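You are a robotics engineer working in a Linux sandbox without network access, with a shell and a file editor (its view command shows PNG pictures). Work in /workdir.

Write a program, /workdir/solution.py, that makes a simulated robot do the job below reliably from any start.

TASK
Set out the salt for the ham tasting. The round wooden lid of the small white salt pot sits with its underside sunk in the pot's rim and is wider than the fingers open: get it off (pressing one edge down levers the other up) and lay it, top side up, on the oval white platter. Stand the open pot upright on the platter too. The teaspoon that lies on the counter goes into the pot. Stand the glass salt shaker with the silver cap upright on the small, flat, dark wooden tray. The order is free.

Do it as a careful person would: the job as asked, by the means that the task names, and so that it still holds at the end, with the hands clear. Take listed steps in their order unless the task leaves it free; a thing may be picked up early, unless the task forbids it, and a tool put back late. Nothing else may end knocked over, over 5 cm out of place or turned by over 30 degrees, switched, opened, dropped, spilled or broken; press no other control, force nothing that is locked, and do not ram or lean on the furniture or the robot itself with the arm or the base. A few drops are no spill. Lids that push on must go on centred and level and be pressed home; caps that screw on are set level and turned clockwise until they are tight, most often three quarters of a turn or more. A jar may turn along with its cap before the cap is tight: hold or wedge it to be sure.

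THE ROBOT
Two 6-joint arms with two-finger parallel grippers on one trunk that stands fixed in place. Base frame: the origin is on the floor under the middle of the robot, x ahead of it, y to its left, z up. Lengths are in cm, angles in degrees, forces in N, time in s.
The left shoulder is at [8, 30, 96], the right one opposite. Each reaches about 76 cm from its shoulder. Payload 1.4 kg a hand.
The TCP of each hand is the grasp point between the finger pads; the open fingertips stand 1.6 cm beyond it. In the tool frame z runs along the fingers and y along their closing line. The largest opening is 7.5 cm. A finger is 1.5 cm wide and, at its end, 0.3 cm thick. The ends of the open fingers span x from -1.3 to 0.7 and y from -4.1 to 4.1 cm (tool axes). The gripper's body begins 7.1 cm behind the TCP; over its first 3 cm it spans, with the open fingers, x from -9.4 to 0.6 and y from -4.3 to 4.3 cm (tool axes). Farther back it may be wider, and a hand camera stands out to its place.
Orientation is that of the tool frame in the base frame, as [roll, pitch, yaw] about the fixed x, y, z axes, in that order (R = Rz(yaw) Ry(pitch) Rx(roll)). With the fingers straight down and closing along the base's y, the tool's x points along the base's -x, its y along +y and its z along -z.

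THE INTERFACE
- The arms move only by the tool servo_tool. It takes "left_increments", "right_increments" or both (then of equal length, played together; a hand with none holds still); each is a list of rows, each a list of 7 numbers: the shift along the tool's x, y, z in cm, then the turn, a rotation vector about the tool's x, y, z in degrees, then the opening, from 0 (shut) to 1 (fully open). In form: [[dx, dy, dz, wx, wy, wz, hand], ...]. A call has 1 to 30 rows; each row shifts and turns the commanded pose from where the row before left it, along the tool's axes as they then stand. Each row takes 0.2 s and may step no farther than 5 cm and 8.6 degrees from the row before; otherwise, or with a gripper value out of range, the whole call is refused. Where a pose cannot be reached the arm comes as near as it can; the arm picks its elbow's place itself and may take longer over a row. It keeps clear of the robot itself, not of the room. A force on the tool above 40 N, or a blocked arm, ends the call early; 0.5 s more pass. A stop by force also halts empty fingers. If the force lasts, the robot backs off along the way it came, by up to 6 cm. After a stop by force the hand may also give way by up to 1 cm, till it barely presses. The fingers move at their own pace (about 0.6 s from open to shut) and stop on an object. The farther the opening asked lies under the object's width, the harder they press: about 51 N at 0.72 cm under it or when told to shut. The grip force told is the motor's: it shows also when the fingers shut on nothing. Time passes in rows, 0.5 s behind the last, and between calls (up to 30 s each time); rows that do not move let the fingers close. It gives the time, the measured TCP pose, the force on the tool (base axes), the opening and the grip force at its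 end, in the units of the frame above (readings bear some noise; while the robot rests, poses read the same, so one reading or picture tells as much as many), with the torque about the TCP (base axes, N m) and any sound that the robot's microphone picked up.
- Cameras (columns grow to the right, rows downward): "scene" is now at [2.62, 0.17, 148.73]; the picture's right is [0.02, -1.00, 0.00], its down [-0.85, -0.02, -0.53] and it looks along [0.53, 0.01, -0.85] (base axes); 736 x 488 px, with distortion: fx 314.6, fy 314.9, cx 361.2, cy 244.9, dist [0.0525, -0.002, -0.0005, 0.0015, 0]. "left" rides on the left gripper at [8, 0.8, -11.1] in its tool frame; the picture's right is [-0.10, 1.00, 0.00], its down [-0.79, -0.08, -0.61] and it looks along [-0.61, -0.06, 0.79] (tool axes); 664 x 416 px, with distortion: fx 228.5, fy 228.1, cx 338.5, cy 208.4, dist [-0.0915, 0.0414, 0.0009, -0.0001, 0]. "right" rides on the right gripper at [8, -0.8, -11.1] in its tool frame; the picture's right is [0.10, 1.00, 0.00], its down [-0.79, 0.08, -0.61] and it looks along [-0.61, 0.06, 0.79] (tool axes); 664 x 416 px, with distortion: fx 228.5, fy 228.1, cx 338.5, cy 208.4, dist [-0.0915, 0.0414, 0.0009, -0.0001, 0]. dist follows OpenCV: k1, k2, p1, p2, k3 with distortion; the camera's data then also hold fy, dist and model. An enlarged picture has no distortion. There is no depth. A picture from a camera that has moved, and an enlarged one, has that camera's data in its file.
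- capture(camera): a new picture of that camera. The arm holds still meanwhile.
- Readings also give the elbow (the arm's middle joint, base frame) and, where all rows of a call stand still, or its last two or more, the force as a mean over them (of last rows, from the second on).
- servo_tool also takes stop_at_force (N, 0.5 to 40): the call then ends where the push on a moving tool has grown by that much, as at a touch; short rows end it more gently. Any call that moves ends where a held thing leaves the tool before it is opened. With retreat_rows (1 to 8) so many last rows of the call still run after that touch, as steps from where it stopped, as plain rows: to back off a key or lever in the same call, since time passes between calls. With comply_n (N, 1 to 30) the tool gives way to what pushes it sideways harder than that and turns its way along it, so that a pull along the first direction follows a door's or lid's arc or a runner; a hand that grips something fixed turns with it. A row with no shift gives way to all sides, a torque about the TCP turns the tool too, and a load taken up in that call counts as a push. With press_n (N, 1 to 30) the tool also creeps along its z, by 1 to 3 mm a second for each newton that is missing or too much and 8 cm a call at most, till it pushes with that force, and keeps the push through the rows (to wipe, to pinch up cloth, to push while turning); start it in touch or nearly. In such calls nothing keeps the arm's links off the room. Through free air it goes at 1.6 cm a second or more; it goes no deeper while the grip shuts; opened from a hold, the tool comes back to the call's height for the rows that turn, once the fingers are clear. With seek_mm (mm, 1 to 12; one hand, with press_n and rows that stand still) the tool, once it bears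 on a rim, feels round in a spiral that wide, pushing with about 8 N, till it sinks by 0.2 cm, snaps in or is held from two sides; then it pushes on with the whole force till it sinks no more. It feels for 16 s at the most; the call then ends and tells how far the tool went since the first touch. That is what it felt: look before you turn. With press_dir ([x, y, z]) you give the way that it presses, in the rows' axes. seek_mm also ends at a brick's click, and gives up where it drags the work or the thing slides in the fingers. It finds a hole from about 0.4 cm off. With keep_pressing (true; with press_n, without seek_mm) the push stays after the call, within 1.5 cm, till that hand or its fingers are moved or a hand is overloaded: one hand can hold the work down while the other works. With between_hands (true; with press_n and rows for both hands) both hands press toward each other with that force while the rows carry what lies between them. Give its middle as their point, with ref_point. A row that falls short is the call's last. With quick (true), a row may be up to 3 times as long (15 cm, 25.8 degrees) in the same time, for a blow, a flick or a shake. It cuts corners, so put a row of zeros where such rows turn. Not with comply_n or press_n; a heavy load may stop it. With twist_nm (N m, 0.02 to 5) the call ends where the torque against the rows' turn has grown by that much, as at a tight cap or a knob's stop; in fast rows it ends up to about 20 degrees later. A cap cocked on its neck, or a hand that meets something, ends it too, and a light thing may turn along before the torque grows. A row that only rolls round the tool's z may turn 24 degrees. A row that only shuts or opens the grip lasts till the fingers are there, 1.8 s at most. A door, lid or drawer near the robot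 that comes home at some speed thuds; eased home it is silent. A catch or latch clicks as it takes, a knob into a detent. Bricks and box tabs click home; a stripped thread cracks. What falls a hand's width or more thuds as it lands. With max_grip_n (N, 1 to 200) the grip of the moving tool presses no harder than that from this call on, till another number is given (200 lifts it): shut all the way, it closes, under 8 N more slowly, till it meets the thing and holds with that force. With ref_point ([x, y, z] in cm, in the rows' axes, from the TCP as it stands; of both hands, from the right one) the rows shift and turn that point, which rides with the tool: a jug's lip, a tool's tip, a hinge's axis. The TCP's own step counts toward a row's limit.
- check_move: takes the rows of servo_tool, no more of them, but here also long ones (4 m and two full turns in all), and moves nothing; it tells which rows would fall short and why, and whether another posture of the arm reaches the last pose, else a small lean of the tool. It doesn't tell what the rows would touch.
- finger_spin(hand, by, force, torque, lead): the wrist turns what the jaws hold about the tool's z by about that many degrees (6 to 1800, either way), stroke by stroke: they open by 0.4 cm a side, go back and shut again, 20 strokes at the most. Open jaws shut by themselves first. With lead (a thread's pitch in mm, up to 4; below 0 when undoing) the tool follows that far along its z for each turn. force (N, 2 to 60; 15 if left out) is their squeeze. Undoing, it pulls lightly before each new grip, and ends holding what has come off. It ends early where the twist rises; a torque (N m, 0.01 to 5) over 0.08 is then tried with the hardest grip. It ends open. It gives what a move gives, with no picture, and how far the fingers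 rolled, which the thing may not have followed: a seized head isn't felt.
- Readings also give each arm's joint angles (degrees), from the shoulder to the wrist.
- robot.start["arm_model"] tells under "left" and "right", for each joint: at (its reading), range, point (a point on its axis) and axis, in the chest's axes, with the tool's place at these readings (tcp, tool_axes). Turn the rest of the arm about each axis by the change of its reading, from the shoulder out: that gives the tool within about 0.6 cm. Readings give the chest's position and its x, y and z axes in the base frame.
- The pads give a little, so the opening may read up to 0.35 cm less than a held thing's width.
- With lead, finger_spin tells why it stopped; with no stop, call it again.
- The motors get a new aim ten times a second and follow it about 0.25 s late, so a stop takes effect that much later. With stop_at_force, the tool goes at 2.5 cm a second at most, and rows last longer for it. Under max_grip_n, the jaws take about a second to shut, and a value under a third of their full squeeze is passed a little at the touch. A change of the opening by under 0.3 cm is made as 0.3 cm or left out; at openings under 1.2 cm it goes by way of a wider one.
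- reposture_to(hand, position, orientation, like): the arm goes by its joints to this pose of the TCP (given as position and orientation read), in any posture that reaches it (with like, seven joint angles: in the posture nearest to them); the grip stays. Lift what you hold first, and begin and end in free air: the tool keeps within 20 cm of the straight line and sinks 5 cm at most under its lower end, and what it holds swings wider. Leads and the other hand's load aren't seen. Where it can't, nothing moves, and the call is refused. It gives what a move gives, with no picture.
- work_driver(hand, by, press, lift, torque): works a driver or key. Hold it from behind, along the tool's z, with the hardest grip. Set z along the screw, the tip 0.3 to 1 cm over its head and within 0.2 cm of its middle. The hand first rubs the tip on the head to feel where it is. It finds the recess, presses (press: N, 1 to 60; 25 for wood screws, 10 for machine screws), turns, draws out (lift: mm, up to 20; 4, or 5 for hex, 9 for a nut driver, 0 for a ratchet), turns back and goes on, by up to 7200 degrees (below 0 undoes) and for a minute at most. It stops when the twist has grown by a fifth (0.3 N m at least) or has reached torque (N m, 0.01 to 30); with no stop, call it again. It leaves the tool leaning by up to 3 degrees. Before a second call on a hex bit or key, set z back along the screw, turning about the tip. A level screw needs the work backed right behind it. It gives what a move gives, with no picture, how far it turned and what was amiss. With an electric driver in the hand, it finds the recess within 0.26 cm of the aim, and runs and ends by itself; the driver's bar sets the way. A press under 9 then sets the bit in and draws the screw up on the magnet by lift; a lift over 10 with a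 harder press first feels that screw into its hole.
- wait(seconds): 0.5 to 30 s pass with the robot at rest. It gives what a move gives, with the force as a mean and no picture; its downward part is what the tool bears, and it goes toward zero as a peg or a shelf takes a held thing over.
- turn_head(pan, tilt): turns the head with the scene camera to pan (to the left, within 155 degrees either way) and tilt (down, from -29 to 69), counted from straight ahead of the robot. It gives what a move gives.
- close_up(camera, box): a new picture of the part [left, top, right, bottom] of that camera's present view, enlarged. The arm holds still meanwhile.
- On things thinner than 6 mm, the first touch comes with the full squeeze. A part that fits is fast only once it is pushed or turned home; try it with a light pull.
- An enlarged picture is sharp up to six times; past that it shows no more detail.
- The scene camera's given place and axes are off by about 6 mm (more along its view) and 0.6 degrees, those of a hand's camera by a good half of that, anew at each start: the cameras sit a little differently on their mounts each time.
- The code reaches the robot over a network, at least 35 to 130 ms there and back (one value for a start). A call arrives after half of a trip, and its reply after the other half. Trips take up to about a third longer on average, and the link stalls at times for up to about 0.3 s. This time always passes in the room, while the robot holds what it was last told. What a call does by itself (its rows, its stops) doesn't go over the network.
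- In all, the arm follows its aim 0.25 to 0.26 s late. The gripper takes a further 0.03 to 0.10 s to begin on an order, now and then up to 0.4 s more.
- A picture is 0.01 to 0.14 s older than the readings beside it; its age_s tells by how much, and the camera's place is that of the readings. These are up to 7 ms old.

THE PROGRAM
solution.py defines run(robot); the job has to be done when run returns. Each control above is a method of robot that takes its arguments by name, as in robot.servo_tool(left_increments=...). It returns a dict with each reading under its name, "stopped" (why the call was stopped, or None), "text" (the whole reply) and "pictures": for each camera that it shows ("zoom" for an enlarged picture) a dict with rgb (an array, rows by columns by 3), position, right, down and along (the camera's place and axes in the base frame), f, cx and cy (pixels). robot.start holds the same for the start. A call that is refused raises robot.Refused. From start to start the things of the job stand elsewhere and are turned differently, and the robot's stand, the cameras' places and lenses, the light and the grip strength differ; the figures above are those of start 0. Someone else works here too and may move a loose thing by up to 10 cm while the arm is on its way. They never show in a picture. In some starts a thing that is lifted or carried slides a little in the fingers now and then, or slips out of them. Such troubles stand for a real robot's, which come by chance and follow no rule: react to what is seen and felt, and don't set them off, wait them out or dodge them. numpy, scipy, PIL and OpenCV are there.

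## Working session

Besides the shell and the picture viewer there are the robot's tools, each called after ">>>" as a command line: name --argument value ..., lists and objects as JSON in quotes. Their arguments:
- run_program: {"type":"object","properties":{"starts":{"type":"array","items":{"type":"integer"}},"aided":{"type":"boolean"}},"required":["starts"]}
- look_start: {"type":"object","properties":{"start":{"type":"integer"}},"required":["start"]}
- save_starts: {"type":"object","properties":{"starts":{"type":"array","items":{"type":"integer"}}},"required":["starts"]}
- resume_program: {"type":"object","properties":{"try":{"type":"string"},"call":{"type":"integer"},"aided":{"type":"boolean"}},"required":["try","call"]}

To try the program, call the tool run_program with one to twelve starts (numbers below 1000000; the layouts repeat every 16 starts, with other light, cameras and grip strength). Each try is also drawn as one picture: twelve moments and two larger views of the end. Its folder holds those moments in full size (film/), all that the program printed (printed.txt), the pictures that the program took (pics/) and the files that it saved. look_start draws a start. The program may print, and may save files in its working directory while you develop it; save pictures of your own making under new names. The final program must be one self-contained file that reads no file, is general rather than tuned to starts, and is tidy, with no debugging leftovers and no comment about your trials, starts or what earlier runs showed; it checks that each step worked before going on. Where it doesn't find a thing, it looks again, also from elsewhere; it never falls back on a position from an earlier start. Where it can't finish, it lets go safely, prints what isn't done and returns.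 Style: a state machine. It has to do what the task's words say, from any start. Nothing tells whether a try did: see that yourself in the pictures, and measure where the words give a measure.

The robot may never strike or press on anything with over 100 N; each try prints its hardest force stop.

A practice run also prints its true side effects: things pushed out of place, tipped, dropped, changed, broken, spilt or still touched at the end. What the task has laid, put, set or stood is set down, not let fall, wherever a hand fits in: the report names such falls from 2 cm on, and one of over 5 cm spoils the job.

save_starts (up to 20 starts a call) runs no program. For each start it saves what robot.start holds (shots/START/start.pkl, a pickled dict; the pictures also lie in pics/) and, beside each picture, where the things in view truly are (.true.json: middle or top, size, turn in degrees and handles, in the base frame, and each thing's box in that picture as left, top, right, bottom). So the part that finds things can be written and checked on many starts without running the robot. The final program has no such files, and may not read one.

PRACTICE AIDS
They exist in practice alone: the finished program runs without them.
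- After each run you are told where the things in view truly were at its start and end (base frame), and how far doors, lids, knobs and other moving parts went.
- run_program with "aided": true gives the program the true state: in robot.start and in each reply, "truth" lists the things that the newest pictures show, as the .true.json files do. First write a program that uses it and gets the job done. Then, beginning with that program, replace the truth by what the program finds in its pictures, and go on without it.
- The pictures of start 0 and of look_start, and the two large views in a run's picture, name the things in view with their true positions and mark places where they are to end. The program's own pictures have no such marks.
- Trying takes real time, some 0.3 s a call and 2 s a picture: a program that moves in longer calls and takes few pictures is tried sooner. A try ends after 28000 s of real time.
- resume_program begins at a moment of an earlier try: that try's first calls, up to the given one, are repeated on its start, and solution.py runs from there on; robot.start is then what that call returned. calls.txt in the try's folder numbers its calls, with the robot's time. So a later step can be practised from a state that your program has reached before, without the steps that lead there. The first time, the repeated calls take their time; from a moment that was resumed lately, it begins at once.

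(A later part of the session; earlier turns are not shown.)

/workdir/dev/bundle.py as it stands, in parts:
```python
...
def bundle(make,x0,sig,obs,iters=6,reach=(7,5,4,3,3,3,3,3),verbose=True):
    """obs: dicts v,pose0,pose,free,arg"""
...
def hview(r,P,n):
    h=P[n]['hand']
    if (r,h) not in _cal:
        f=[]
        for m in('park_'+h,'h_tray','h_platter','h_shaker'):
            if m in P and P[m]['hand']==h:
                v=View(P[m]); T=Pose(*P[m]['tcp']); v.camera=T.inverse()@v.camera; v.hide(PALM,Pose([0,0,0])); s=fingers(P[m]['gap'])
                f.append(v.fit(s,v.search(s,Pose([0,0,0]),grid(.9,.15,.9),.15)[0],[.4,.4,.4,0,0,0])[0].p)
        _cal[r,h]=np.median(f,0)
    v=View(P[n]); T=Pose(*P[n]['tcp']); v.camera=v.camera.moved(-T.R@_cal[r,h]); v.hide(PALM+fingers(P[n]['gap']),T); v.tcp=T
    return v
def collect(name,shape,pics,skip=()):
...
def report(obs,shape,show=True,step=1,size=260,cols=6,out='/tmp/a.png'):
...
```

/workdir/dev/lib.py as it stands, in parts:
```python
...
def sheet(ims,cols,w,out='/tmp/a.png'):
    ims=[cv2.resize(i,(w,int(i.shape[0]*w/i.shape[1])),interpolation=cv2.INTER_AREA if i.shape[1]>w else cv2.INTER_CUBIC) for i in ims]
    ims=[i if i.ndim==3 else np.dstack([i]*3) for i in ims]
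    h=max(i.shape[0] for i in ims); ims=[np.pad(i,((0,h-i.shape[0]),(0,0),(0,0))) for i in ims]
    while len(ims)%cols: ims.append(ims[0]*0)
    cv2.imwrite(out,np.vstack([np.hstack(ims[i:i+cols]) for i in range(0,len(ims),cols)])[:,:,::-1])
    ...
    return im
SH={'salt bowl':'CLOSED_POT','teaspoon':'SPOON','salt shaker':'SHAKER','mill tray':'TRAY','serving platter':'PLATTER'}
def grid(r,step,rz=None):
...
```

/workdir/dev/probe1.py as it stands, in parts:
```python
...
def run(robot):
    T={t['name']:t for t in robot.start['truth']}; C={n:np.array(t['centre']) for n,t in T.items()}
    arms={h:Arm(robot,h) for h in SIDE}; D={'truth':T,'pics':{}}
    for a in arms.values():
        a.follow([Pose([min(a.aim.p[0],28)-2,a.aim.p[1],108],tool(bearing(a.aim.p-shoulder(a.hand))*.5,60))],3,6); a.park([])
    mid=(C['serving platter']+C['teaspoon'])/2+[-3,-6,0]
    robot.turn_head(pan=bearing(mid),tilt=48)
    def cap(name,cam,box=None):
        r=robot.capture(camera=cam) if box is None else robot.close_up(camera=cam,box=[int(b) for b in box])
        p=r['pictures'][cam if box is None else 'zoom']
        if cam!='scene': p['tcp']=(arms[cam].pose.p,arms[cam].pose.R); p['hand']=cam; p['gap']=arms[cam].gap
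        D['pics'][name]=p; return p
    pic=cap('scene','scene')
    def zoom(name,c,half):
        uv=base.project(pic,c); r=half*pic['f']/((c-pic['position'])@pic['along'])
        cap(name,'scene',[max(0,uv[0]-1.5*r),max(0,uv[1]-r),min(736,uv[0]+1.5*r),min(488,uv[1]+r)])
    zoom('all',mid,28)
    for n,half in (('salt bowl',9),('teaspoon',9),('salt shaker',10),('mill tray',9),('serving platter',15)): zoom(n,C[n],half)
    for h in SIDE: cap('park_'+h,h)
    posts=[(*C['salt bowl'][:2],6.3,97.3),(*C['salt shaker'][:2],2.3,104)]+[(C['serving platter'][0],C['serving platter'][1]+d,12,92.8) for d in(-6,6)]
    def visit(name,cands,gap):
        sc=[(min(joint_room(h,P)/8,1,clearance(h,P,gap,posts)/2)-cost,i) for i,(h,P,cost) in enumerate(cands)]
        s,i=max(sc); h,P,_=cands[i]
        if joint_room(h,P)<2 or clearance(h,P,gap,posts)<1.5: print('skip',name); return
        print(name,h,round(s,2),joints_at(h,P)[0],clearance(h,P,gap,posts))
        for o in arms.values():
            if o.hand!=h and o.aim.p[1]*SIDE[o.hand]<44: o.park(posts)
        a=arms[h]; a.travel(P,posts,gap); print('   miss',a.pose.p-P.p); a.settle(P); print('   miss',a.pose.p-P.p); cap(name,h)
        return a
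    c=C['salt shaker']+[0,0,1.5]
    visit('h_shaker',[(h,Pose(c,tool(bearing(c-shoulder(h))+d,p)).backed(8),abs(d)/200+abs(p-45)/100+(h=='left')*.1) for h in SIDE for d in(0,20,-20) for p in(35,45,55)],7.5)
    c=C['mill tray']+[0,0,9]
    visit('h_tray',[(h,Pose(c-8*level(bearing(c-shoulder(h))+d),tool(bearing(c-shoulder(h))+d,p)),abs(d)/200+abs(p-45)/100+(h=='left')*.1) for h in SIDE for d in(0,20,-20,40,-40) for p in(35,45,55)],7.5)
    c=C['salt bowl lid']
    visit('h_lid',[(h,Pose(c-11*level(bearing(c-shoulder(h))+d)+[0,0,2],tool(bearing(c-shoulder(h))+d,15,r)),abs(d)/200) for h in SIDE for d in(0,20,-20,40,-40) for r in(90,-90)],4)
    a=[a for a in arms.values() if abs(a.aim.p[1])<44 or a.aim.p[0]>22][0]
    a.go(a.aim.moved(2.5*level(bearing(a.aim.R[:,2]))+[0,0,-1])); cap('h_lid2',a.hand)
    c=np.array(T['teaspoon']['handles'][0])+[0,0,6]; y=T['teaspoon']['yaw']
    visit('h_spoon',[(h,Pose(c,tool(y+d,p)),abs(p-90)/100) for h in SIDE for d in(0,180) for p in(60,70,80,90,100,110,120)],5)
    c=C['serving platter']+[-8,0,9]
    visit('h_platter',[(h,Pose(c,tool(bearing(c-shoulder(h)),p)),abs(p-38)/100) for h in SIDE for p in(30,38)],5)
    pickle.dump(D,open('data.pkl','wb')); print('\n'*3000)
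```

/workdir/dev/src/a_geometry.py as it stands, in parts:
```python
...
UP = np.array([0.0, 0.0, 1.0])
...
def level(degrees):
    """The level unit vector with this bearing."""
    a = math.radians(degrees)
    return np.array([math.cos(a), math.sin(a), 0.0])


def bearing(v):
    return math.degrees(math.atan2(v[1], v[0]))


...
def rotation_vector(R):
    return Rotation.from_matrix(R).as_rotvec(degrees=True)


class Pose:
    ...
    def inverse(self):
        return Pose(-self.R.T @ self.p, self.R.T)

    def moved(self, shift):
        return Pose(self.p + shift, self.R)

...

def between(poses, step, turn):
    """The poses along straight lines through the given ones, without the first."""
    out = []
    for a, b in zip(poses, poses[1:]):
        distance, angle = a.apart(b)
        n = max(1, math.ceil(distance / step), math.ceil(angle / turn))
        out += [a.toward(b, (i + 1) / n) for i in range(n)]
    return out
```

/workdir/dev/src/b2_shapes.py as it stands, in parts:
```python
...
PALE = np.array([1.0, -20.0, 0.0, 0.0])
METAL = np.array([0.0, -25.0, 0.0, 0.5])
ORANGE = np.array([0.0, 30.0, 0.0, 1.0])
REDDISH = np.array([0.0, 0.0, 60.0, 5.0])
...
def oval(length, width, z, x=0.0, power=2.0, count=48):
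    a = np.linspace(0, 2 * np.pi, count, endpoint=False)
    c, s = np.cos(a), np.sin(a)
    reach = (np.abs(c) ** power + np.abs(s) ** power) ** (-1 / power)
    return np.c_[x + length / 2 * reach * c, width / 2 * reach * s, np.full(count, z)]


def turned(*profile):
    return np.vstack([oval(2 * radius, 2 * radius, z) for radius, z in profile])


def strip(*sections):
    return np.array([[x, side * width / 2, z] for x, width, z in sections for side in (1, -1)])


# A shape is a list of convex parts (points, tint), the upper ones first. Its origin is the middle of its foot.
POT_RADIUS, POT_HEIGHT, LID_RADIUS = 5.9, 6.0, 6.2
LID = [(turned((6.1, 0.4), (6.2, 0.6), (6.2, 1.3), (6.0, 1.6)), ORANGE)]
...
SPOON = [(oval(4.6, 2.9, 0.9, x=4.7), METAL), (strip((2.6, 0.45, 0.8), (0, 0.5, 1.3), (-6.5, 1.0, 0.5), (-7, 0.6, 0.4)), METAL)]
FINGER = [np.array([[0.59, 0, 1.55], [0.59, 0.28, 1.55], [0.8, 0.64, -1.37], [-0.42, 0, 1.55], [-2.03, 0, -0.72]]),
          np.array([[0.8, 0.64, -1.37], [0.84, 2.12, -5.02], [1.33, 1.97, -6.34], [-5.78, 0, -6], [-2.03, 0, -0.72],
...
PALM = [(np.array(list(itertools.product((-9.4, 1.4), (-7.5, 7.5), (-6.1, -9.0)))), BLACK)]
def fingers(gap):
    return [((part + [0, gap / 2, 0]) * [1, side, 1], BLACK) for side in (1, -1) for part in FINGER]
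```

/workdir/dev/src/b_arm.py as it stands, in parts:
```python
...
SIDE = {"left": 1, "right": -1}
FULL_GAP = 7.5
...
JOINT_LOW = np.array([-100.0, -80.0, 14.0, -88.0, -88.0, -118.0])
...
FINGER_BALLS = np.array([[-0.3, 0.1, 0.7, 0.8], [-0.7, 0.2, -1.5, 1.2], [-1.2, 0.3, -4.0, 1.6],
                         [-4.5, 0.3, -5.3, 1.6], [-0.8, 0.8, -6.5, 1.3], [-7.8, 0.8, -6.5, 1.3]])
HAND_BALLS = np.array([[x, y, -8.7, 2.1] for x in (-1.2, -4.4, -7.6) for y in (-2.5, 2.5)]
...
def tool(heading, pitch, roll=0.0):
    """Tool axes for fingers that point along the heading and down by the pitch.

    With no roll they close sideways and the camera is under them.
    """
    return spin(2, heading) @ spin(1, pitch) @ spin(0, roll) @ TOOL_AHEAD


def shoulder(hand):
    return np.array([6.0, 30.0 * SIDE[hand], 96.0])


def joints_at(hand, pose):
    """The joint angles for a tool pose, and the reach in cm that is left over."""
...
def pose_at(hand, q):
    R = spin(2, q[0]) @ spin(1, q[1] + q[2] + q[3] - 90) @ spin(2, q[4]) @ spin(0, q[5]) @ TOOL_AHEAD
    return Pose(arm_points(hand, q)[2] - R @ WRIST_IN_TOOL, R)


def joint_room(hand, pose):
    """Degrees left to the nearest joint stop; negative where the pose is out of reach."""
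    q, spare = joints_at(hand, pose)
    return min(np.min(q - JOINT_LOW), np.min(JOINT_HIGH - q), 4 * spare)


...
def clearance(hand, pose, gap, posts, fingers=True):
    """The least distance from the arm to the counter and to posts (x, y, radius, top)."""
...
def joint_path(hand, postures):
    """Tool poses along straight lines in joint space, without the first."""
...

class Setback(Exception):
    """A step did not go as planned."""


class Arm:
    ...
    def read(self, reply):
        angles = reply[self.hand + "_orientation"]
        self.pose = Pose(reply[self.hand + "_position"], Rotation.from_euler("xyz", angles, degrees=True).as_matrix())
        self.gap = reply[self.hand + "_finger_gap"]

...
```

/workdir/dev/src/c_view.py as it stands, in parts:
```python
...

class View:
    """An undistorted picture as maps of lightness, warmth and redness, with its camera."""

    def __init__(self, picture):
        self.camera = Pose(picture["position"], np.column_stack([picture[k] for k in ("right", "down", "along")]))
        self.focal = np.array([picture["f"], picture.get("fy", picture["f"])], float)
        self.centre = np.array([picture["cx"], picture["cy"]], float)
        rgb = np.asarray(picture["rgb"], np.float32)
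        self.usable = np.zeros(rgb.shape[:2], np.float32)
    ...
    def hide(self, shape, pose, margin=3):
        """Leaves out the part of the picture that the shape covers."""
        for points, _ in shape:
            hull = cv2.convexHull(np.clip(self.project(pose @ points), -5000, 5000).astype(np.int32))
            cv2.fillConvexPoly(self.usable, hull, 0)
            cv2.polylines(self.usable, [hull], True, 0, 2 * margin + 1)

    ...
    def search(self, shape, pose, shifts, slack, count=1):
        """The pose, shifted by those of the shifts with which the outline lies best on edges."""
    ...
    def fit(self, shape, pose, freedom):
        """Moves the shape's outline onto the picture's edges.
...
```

View /tmp/a.png

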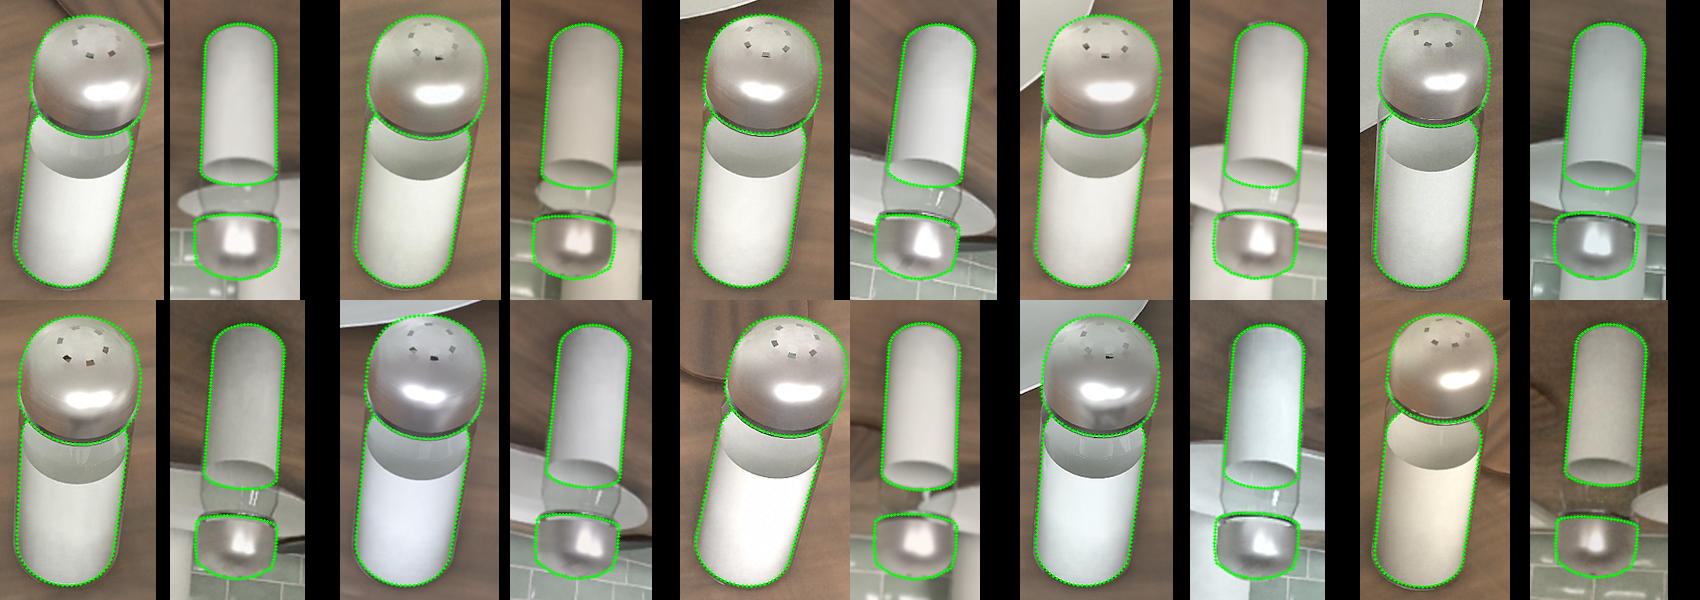

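View /tmp/b.png

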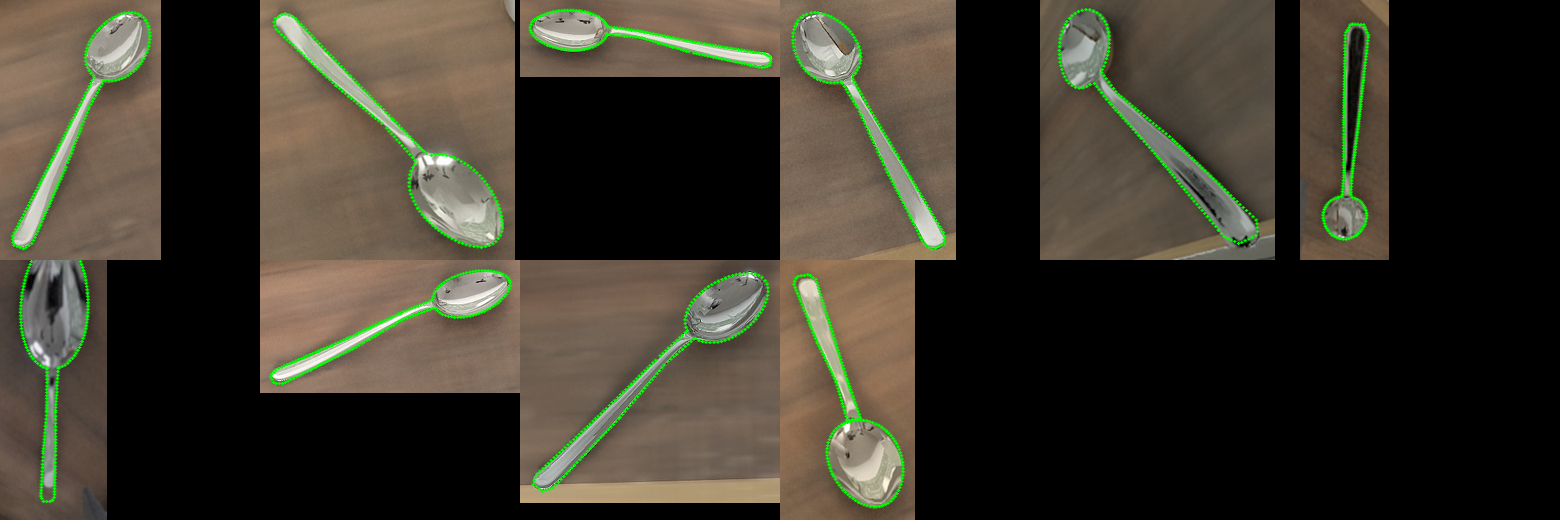

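```bash
cd /workdir/dev; python - <<'E'
s=open('src/b2_shapes.py').read()
a=s.index("POT_RADIUS,"); b=s.index("FINGER = ")
s=s[:a]+'''POT_RADIUS, POT_HEIGHT, LID_RADIUS, LID_SEAT = 5.9, 6.0, 6.2, 5.6
LID = [(turned((6.11, 0.38), (6.2, 0.52), (6.2, 1.28), (6.0, 1.6)), ORANGE)]
POT = [(turned((2.86, 0), (3.84, 0.5), (4.59, 1.2), (5.07, 2.2), (5.65, 3.5), (5.99, 5), (5.91, 6)), PALE)]
CLOSED_POT = [(LID[0][0] + LID_SEAT * UP, ORANGE)] + POT
PLATTER = [(oval(36, 24.6, 2.7, count=96), PALE)]
TRAY = [(oval(13.1, 8.2, 0.8, power=2.7), REDDISH)]
SHAKER = [(turned((2.25, 11.1), (2.23, 12.4), (2.05, 13.3), (1.2, 13.8), (0.3, 14)), METAL),
          (turned((1.63, 0.32), (2.06, 0.72), (2.06, 8.2)), PALE)]
SPOON = [(oval(4.54, 2.87, 0.92, x=4.73), METAL), (strip((2.7, 0.52, 1.25), (0.5, 0.45, 1.29)), METAL),
         (strip((0.5, 0.45, 1.29), (-2.5, 0.75, 0.7)), METAL),
         (strip((-2.5, 0.75, 0.7), (-6.6, 0.99, 0.25), (-7, 0.55, 0.25)), METAL)]
'''+s[b:]
s=s.replace("METAL = np.array([0.0, -25.0, 0.0, 0.5])","METAL = np.array([0.0, -22.0, 0.0, 2.0])")
open('src/b2_shapes.py','w').write(s)
E
cat > f4.py <<'E'
from bundle import *
def make(x,_=None):
    L,W,pw,z,ins,z0=x
    return [(np.vstack([oval(L,W,z,power=pw),oval(L-ins,W-ins,z0,power=pw)]),REDDISH)]
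x=[13.1,8.2,2.7,.8,.3,.4]
obs=collect('mill tray',make(x),['mill tray','h_tray'])
x=bundle(make,x,[.03,.1,.3,.1,.2,.2],obs,8)
report(obs,make(x),step=1,cols=7,size=240)
def make(x,_=None):
    L,W,pw,z,dz=x
    return [(np.vstack([oval(L,W,z,power=pw,count=96),oval(L-.2,W-.2,z-dz,power=pw,count=96),oval(19,13,0)]),PALE)]
x=[36,24.6,2,2.7,.2]
obs=collect('serving platter',make(x),['serving platter','h_platter'])
x=bundle(make,x,[.03,.1,.3,.05,.1],obs,8)
report(obs,make(x),step=2,cols=6,size=260,out='/tmp/b.png')
E
time python f4.py
```

```text
0 med res 0.90 [13.09  8.21  2.62  0.77  0.28  0.45]
7 med res 0.62 [13.09  8.21  2.58  0.75  0.24  0.52]
t8 h_tray      q0.62 obj [ 0.25 -1.27  1.24]  tcp err [ 0.02  0.83 -1.14] rot(tool) [-1.71  1.65  0.59]
t9 h_tray      q0.52 obj [-0.05 -0.22 -0.46]  tcp err [ 0.19 -0.02  0.49] rot(tool) [-1.07  0.62  0.16]
17 h_tray      q0.84 obj [-0.11  0.3   0.27]  tcp err [0.36 0.51 0.12] rot(tool) [ 2.86  2.98 -3.24]
18 h_tray      q0.89 obj [ 0.18 -0.28 -0.11]  tcp err [-0.18  0.27  0.11] rot(tool) [-0.11  0.01 -0.77]
19 h_tray      q0.79 obj [-0.17  0.39 -1.51]  tcp err [-0.03 -0.65  1.36] rot(tool) [-1.07 -0.92  0.91]
20 h_tray      q0.63 obj [-0.15 -0.12 -0.94]  tcp err [ 0.18 -0.01  0.97] rot(tool) [-0.55  0.23  0.25]
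21 h_tray      q0.91 obj [ 0.14  0.04 -0.15]  tcp err [-0.05  0.46  0.33] rot(tool) [ 2.07  1.36 -0.38]
22 h_tray      q0.74 obj [ 0.01  0.04 -1.4 ]  tcp err [-0.26  0.12  1.33] rot(tool) [ 1.12 -0.46 -0.64]
23 h_tray      q0.85 obj [-0.16 -0.06 -0.14]  tcp err [-0.04  0.27 -0.01] rot(tool) [ 1.22 -1.07  1.34]
26 h_tray      q0.70 obj [-0.39  0.06  0.26]  tcp err [ 0.41 -0.09 -0.24] rot(tool) [-0.13  0.16  0.03]
scene q [0.68 0.85 0.91 0.62 0.82 0.88 0.94 0.69 0.9  0.59]
0 med res 0.19 [35.98 24.87  2.    2.7   0.2 ]
7 med res 0.19 [35.98 24.87  2.    2.7   0.21]
t8 h_platter   q0.78 obj [0.58 0.04 1.95]  tcp err [ 0.12 -0.36 -1.29] rot(tool) [-1.91  3.71  3.06]
t9 h_platter   q0.55 obj [ 0.1   0.04 -0.21]  tcp err [-0.13 -0.08  0.19] rot(tool) [-0.01 -0.27  0.12]
17 h_platter   q0.64 obj [ 0.26  0.25 -0.1 ]  tcp err [-0.19 -0.4   0.15] rot(tool) [-0.32  0.61  1.01]
18 h_platter   q0.58 obj [ 0.23 -0.01  0.13]  tcp err [-0.13  0.16 -0.05] rot(tool) [ 0.16  1.04 -0.58]
19 h_platter   q0.59 obj [ 0.   -0.19 -1.02]  tcp err [-0.44 -0.1   0.71] rot(tool) [-0.47 -2.53  0.51]
20 h_platter   q0.68 obj [ 0.14 -0.99  1.64]  tcp err [ 0.33  0.78 -1.19] rot(tool) [ 0.31  3.17 -0.71]
21 h_platter   q0.59 obj [-0.1   0.04 -2.67]  tcp err [-0.97  0.85  1.95] rot(tool) [ 1.23 -5.86 -2.94]
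22 h_platter   q0.57 obj [ 0.41 -0.43 -0.76]  tcp err [-0.54  0.05  0.67] rot(tool) [-0.86 -1.49  1.27]
23 h_platter   q0.69 obj [ 0.05 -1.02  1.34]  tcp err [ 0.12  0.28 -1.14] rot(tool) [-2.22  2.93  2.48]
26 h_platter   q0.93 obj [0.17 0.15 0.47]  tcp err [ 0.01  0.03 -0.32] rot(tool) [ 0.76  1.03 -0.24]
scene q [1.   1.   1.   0.96 0.93 1.   0.97 1.   0.94 1.  ]
real	0m17.624s
user	0m17.145s
sys	0m1.166s
```

View /tmp/a.png

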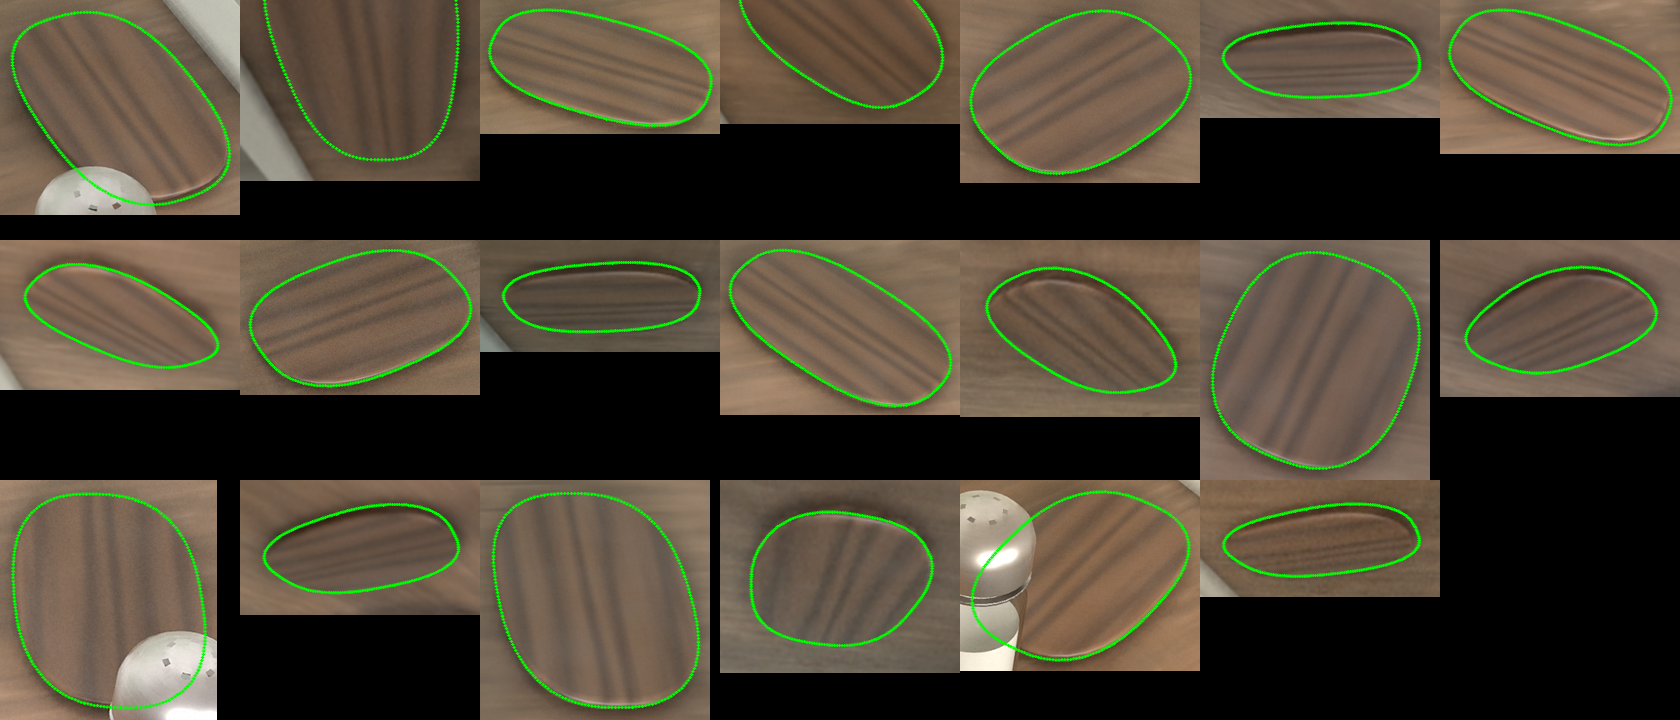

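```bash
cd /workdir/dev; python - <<'E'
s=open('src/b2_shapes.py').read()
s=s.replace("PLATTER = [(oval(36, 24.6, 2.7, count=96), PALE)]","PLATTER = [(np.vstack([oval(36, 24.8, 2.7, count=96), oval(35.8, 24.6, 2.5, count=96), oval(19, 13, 0)]), PALE)]")
s=s.replace("TRAY = [(oval(13.1, 8.2, 0.8, power=2.7), REDDISH)]","TRAY = [(np.vstack([oval(13.1, 8.2, 0.75, power=2.6), oval(12.85, 7.95, 0.5, power=2.6)]), REDDISH)]")
open('src/b2_shapes.py','w').write(s)
s=open('src/b_arm.py').read()
a=s.index("class Setback"); open('src/b_arm.py','w').write(s[:a].replace("[-0.8, 0.8, -6.5, 1.3]","[0.0, 1.0, -5.8, 1.4]"))
s=open('src/c_view.py').read()
s+='''
    def find(self, shape, pose, spread, freedom, count=4):
        """The best fit within the spread (level, upward) of the pose."""
        step = max(0.15, spread[0] / 7)
        starts = self.search(shape, pose, lattice(spread[0], step, spread[1]), 0.75 * step, count)
        return max((self.fit(shape, start, freedom) for start in starts), key=lambda fit: fit[1])


'''
s=s.replace("class View:",'''def lattice(reach, step, height=0.0):
    across, upward = (np.arange(-(size // step), size // step + 1) * step for size in (reach + 1e-6, height + 1e-6))
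    return np.array(list(itertools.product(across, across, upward)))


class View:''')
open('src/c_view.py','w').write(s)
E
cat > src/d_hand.py <<'E'
# ---------------------------------------------------------------- moving and looking with one arm

class Setback(Exception):
    """A step did not go as planned."""


class Arm:
    """One arm with its camera.

    The soft joints trail the command and their readings are off by up to a few centimetres. The hand's camera
    measures that offset against a known thing; `pose` and `aim` are the reading and the command freed of it.
    """

    def __init__(self, robot, hand):
        self.robot, self.hand = robot, hand
        self.offset, self.skew, self.mounts = np.zeros(3), np.eye(3), []
        self.read(robot.start)
        self.command, self.opening = self.reading, self.gap

    def read(self, reply):
        angles = reply[self.hand + "_orientation"]
        self.reading = Pose(reply[self.hand + "_position"], Rotation.from_euler("xyz", angles, degrees=True).as_matrix())
        self.gap = reply[self.hand + "_finger_gap"]

    def as_read(self, pose):
        return Pose(pose.p + self.offset, pose.R @ self.skew)

    @property
    def pose(self):
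        return Pose(self.reading.p - self.offset, self.reading.R @ self.skew.T)

    @property
    def aim(self):
        return Pose(self.command.p - self.offset, self.command.R @ self.skew.T)

    def follow(self, poses, step=1.5, turn=4.0, **options):
        """Moves the aim through the poses."""
        path = [self.command] + between([self.command] + [self.as_read(pose) for pose in poses], step, turn)
        rows = [[*map(float, a.R.T @ (b.p - a.p)), *map(float, rotation_vector(a.R.T @ b.R)),
                 float(np.clip(self.opening / FULL_GAP, 0, 1))] for a, b in zip(path, path[1:])]
        for first in range(0, len(rows), 30):
            reply = self.robot.servo_tool(**{self.hand + "_increments": rows[first:first + 30]}, **options)
            self.read(reply)
            self.command = path[min(first + 30, len(rows))]
            trouble = reply["stopped"] or next((key for key in reply if "out of reach" in key), None)
            if trouble:
                self.command = self.reading
                raise Setback(f"the {self.hand} arm stopped: {trouble}")

    def shift(self, offset, step=1.0):
        self.follow([self.aim.moved(offset)], step)

    def settle(self, pose, within=0.2, tries=3):
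        """Makes up for sag and friction until the hand is at the pose."""
        for _ in range(tries):
            miss = pose.p - self.pose.p
            aim = Pose(self.aim.p + miss, pose.R)
            if (np.linalg.norm(miss) < within or np.linalg.norm(aim.p - pose.p) > 3
                    or joint_room(self.hand, self.as_read(aim)) < 0.5):
                break
            self.follow([aim])

    def go(self, pose, step=1.0, within=0.2):
        self.follow([pose], step)
        self.settle(pose, within)

    def grip(self, opening, force=200):
        """Opens or shuts the fingers and waits for them."""
        self.opening = opening
        self.follow([self.aim] * 7, max_grip_n=force)

    def travel(self, goal, posts, opening=FULL_GAP):
        """Takes the empty hand to the goal, over whatever stands in between."""
        self.offset, self.skew = np.zeros(3), np.eye(3)
        start, end = joints_at(self.hand, self.aim)[0], joints_at(self.hand, goal)[0]
        paths = []
        for lifts in sorted(itertools.product((0, 10, 22, 38), repeat=2), key=sum):
            over = [np.maximum(q - [0, lift, 0, 0, 0, 0], JOINT_LOW + 4) for q, lift in zip((start, end), lifts)]
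            path = joint_path(self.hand, [start, *over, end]) or [goal]
            room = np.array([clearance(self.hand, pose, FULL_GAP, posts) for pose in [self.aim] + path])
            index = np.arange(len(room))
            wanted = np.minimum(4.5, np.minimum(room[0] + 0.4 * index, room[-1] + 0.4 * index[::-1]) - 0.3)
            paths.append((np.min(room - wanted), path))
            if paths[-1][0] >= 0:
                break
        self.opening = opening
        self.follow(max(paths, key=lambda entry: entry[0])[1], 4.5, 8.0)

    def park(self, posts):
        """Folds the arm away to its side, out of the head's view of the counter."""
        self.travel(pose_at(self.hand, np.array([55.0 * SIDE[self.hand], -38, 112, 60, 0, 0])), posts)

    def look(self):
        """A picture from the hand, without the hand itself; the fingers in it show how the camera is mounted."""
        view = View(self.robot.capture(camera=self.hand)["pictures"][self.hand])
        view.camera = self.reading.inverse() @ view.camera
        view.hide(PALM, ORIGIN)
        if len(self.mounts) < 5 and self.gap > 3.5 and self.opening > 3.5:
            seen, share = view.find(fingers(self.gap), ORIGIN, (1.0, 1.0), [0.4, 0.4, 0.4, 0, 0, 0], 1)
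            if share > 0.75:
                self.mounts.append(seen.p)
        if self.mounts:
            view.camera = view.camera.moved(-np.median(self.mounts, 0))
        view.hide(fingers(self.gap), ORIGIN)
        view.camera = self.pose @ view.camera
        return view

    def align(self, seen, known):
        """Learns the readings' offset from a thing with a known pose and where the hand's camera has seen it."""
        truly = known @ seen.inverse() @ self.pose
        self.offset, self.skew = self.reading.p - truly.p, truly.R.T @ self.reading.R


E
python - <<'E'
s=open('/workdir/dev/src/a_geometry.py').read()
s=s.replace("def between(","ORIGIN = Pose([0, 0, 0])\n\n\ndef between(")
open('/workdir/dev/src/a_geometry.py','w').write(s)
E
cat >> lib.py <<'E'
class Spy:
    """Wraps the robot; keeps the newest truth and all pictures."""
    def __init__(s,r): s.r=r; s.start=r.start; s.Refused=r.Refused; s.T={}; s.note(r.start); s.last=r.start; s.pics=[]
    def note(s,rep):
        for t in rep.get('truth') or []: s.T[t['name']]=t
    def __getattr__(s,n):
        f=getattr(s.r,n)
        def g(**k):
            rep=f(**k); s.note(rep)
            if 'time_s' in rep: s.last=rep
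            if n in('capture','close_up'): s.pics+=list(rep['pictures'].values())
            return rep
        return g
    def tell(s,*names): return ' | '.join('%s %s t%.0f'%(n[-4:],np.array(s.T[n]['centre']),s.T[n].get('tilt',0)) for n in names)
def aided_posts(C): return [(*C['salt bowl'][:2],6.3,97.3),(*C['salt shaker'][:2],2.3,104)]+[(C['serving platter'][0],C['serving platter'][1]+d,12,92.8) for d in(-6,6)]
def begin(robot):
    robot=Spy(robot); C={n:np.array(t['centre']) for n,t in robot.T.items()}
    arms={h:Arm(robot,h) for h in SIDE}
    for a in arms.values():
        a.follow([Pose([min(a.aim.p[0],28)-2,a.aim.p[1],108],tool(bearing(a.aim.p-shoulder(a.hand))*.5,60))],3,6); a.park([])
    robot.turn_head(pan=bearing((C['serving platter']+C['teaspoon'])/2+[-3,-6,0]),tilt=48)
    return robot,arms,C,aided_posts(C)
E
cat > ../solution.py <<'E'
import sys; sys.path.insert(0,'/workdir/dev')
from lib import *
def run(robot):
    robot,arms,C,posts=begin(robot); pot=Pose([*C['salt bowl'][:2],90]); ims=[]
    PITCH=25; G=4.0
    def at(h,R,r,z):
        "lower fingertip at radius r, height z above the counter"
        low=np.array([0,-np.sign(R[2,1])*G/2,1.55])
        return Pose(pot.p-r*level(h)+z*UP-R@low,R)
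    c=[]
    for hand in SIDE:
        for d in(0,15,-15,30,-30,45,-45):
            for roll in(90,-90):
                h=bearing(pot.p-shoulder(hand))+d; R=tool(h,PITCH,roll); ps=[at(h,R,10,6),at(h,R,6,4.6)]
                c.append((min(1,min(joint_room(hand,p) for p in ps)/8,min(clearance(hand,p,G,posts[1:]) for p in ps)/3)-abs(d)/200-abs(h)/300,hand,h,R))
    s,hand,h,R=max(c,key=lambda e:e[0]); a=arms[hand]; print(hand,s,h); a.look()
    def snap(tag):
        v=a.look(); low=a.pose@np.array([0,-np.sign(R[2,1])*a.gap/2,1.55])-pot.p
        print('%-8s tip r %.2f z %.2f side %.2f'%(tag,-low@level(h),low[2],low@level(h+90)),'lag',a.aim.p-a.pose.p,'gap',a.gap,robot.tell('salt bowl lid','salt bowl'))
        im=np.clip(255*(v.rgb[40:300,215:465]/255)**.7,0,255).astype(np.uint8); ims.append(np.rot90(im,1 if R[2,1]<0 else -1)); return v
    a.travel(at(h,R,11,7),posts,G)
    for r,z in((8,5),(7.2,4.8)):
        v=snap('look'); seen,q=v.find(CLOSED_POT,pot,(2.8,2.8),[1.5,1.5,1.5,4,4,4]); a.align(seen,pot); print(q,a.offset,rotation_vector(a.skew))
        a.go(at(h,R,r,z),within=.12)
    snap('near')
    a.shift(1.8*level(h),.4); snap('touch')
    for i in range(5): a.shift(.5*UP,.25); snap('up')
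    for i in range(4): a.shift(.7*level(h),.35); snap('in')
    a.grip(0); snap('shut')
    a.shift(3*UP,.5); snap('lift')
    sheet(ims,5,330,'seq.png'); print('\n'*3000)
E
```

```text
(no output)
```

>>> run_program --starts '[8]' --aided true

```text
start 8: the program ran to its end; ended at 45 s after 43 calls; force stops 0; side effects: salt lid is still touched; picture: runs/014_start8/film.png
truly, at the start (base frame, cm): salt bowl lid middle [45.0, 1.6, 96.4], turned -90.0 degrees; serving platter middle [64.5, -15.4, 91.4], turned -90.0 degrees; teaspoon middle [43.0, -14.8, 90.7], turned -45.0 degrees; salt bowl middle [45.0, 1.6, 93.0], turned -90.0 degrees; salt shaker middle [37.8, -27.6, 96.1], turned 64.0 degrees; mill tray middle [53.0, -38.4, 90.4], turned 0.0 degrees; salt shaker cap middle [37.8, -27.6, 102.6], turned 64.0 degrees; hob four zone key middle [40.8, 53.8, 90.6], slid to -0.0 (shut 0.0, open 0.2); hob three zone key middle [40.8, 57.8, 90.6], slid to -0.0 (shut 0.0, open 0.2); hob top drawer middle [54.3, 67.0, 71.1], slid to 0.0 (shut 0.0, open 41.0)
truly, at the end (base frame, cm): salt bowl lid middle [46.3, 0.6, 99.1], turned -91.0 degrees; serving platter middle [64.5, -15.4, 91.4], turned -90.0 degrees; teaspoon middle [43.0, -14.8, 90.7], turned -45.0 degrees; salt bowl middle [45.6, 1.0, 93.0], turned -88.0 degrees; salt shaker middle [37.8, -27.6, 96.1], turned 64.0 degrees; mill tray middle [53.0, -38.4, 90.4], turned 0.0 degrees; salt shaker cap middle [37.8, -27.6, 102.6], turned 64.0 degrees; spoon rest middle [76.3, 28.5, 91.0], turned -90.0 degrees
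truly, parts that move: hob four zone key slides from 0 (shut) to 2 (open) mm: -0 at the start, -0 to -0 on the way, -0 at the end; hob three zone key slides from 0 (shut) to 2 (open) mm: -0 at the start, -0 to -0 on the way, -0 at the end; hob top drawer slides from 0 (shut) to 410 (open) mm: 0 at the start, 0 to 0 on the way, 0 at the end; hob two zone key slides from 0 (shut) to 2 (open) mm: -0 at the start, -0 to -0 on the way, -0 at the end; hob one zone key slides from 0 (shut) to 2 (open) mm: -0 at the start, -0 to -0 on the way, -0 at the end; hob plus key slides from 0 (shut) to 2 (open) mm: -0 at the start, -0 to -0 on the way, -0 at the end; hob minus key slides from 0 (shut) to 2 (open) mm: -0 at the start, -0 to -0 on the way, -0 at the end; hob power key slides from 0 (shut) to 2 (open) mm: -0 at the start, -0 to -0 on the way, -0 at the end
```

```bash
cd /workdir; cat > dev/last.sh <<'E'
#!/bin/bash
# prints the newest runs' output
n=$(ls /workdir/runs | tail -1 | cut -c1-3)
for d in /workdir/runs/${n}_*; do echo "== $d"; grep -v '^$' $d/printed.txt | cut -c1-${1:-220}; [ -f $d/seq.png ] && cp $d/seq.png /tmp/a.png; done; true
E
chmod +x dev/last.sh; dev/last.sh
```

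```text
== /workdir/runs/014_start8
left 0.8797923360547009 -36.062299183589744
look     tip r 10.86 z 7.19 side 0.12 lag [-0.19 -0.03 -0.18] gap 3.99  lid [45.   1.6 96.4] t0 | bowl [45.   1.6 93. ] t0
0.9655172413793104 [0.23 0.52 0.71] [-1.08 -1.04 -2.06]
look     tip r 7.84 z 5.26 side -0.03 lag [-0.03  0.17 -0.35] gap 3.99  lid [45.   1.6 96.4] t0 | bowl [45.   1.6 93. ] t0
0.9369369369369369 [0.22 0.23 0.58] [-1.08 -0.99 -2.26]
near     tip r 7.04 z 4.89 side 0.04 lag [-0.21  0.01 -0.16] gap 3.99  lid [45.   1.6 96.4] t0 | bowl [45.   1.6 93. ] t0
touch    tip r 5.97 z 4.01 side 0.12 lag [ 0.29 -0.44  0.7 ] gap 4.02  lid [45.   1.6 96.4] t0 | bowl [45.   1.6 93. ] t0
up       tip r 5.94 z 4.04 side 0.12 lag [ 0.24 -0.4   1.16] gap 4.02  lid [45.   1.6 96.4] t0 | bowl [45.   1.6 93. ] t0
up       tip r 5.97 z 4.29 side 0.10 lag [ 0.26 -0.39  1.41] gap 4.02  lid [45.   1.6 96.4] t0 | bowl [45.1  1.6 93. ] t0
up       tip r 6.03 z 4.82 side 0.07 lag [ 0.33 -0.4   1.38] gap 4.02  lid [45.1  1.5 96.4] t0 | bowl [45.1  1.5 93. ] t0
up       tip r 5.98 z 5.30 side 0.11 lag [ 0.27 -0.41  1.4 ] gap 4.02  lid [45.1  1.5 96.4] t0 | bowl [45.1  1.5 93. ] t0
up       tip r 5.93 z 5.85 side 0.10 lag [ 0.24 -0.37  1.35] gap 4.02  lid [45.2  1.4 96.4] t0 | bowl [45.2  1.4 93. ] t0
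in       tip r 5.19 z 6.54 side 0.03 lag [ 0.27 -0.32  0.68] gap 3.99  lid [45.8  0.9 96.6] t2 | bowl [45.5  1.1 93. ] t0
in       tip r 4.58 z 6.50 side 0.01 lag [ 0.34 -0.35  0.71] gap 4.02  lid [45.9  0.8 96.7] t3 | bowl [45.5  1.  93. ] t0
in       tip r 3.90 z 6.53 side 0.01 lag [ 0.36 -0.36  0.69] gap 3.99  lid [45.9  0.8 96.9] t5 | bowl [45.5  1.  93. ] t0
in       tip r 3.23 z 6.46 side 0.01 lag [ 0.38 -0.39  0.76] gap 3.99  lid [46.   0.8 97. ] t6 | bowl [45.5  1.  93. ] t0
shut     tip r 1.73 z 9.43 side -0.11 lag [-0.24  0.2  -1.04] gap 1.53  lid [46.7  0.2 98.6] t23 | bowl [45.7  0.9 93.1] t2
lift     tip r 2.25 z 10.20 side 0.01 lag [ 0.04 -0.14  1.12] gap 1.53  lid [46.3  0.6 99.1] t27 | bowl [45.6  1.  93. ] t0
```

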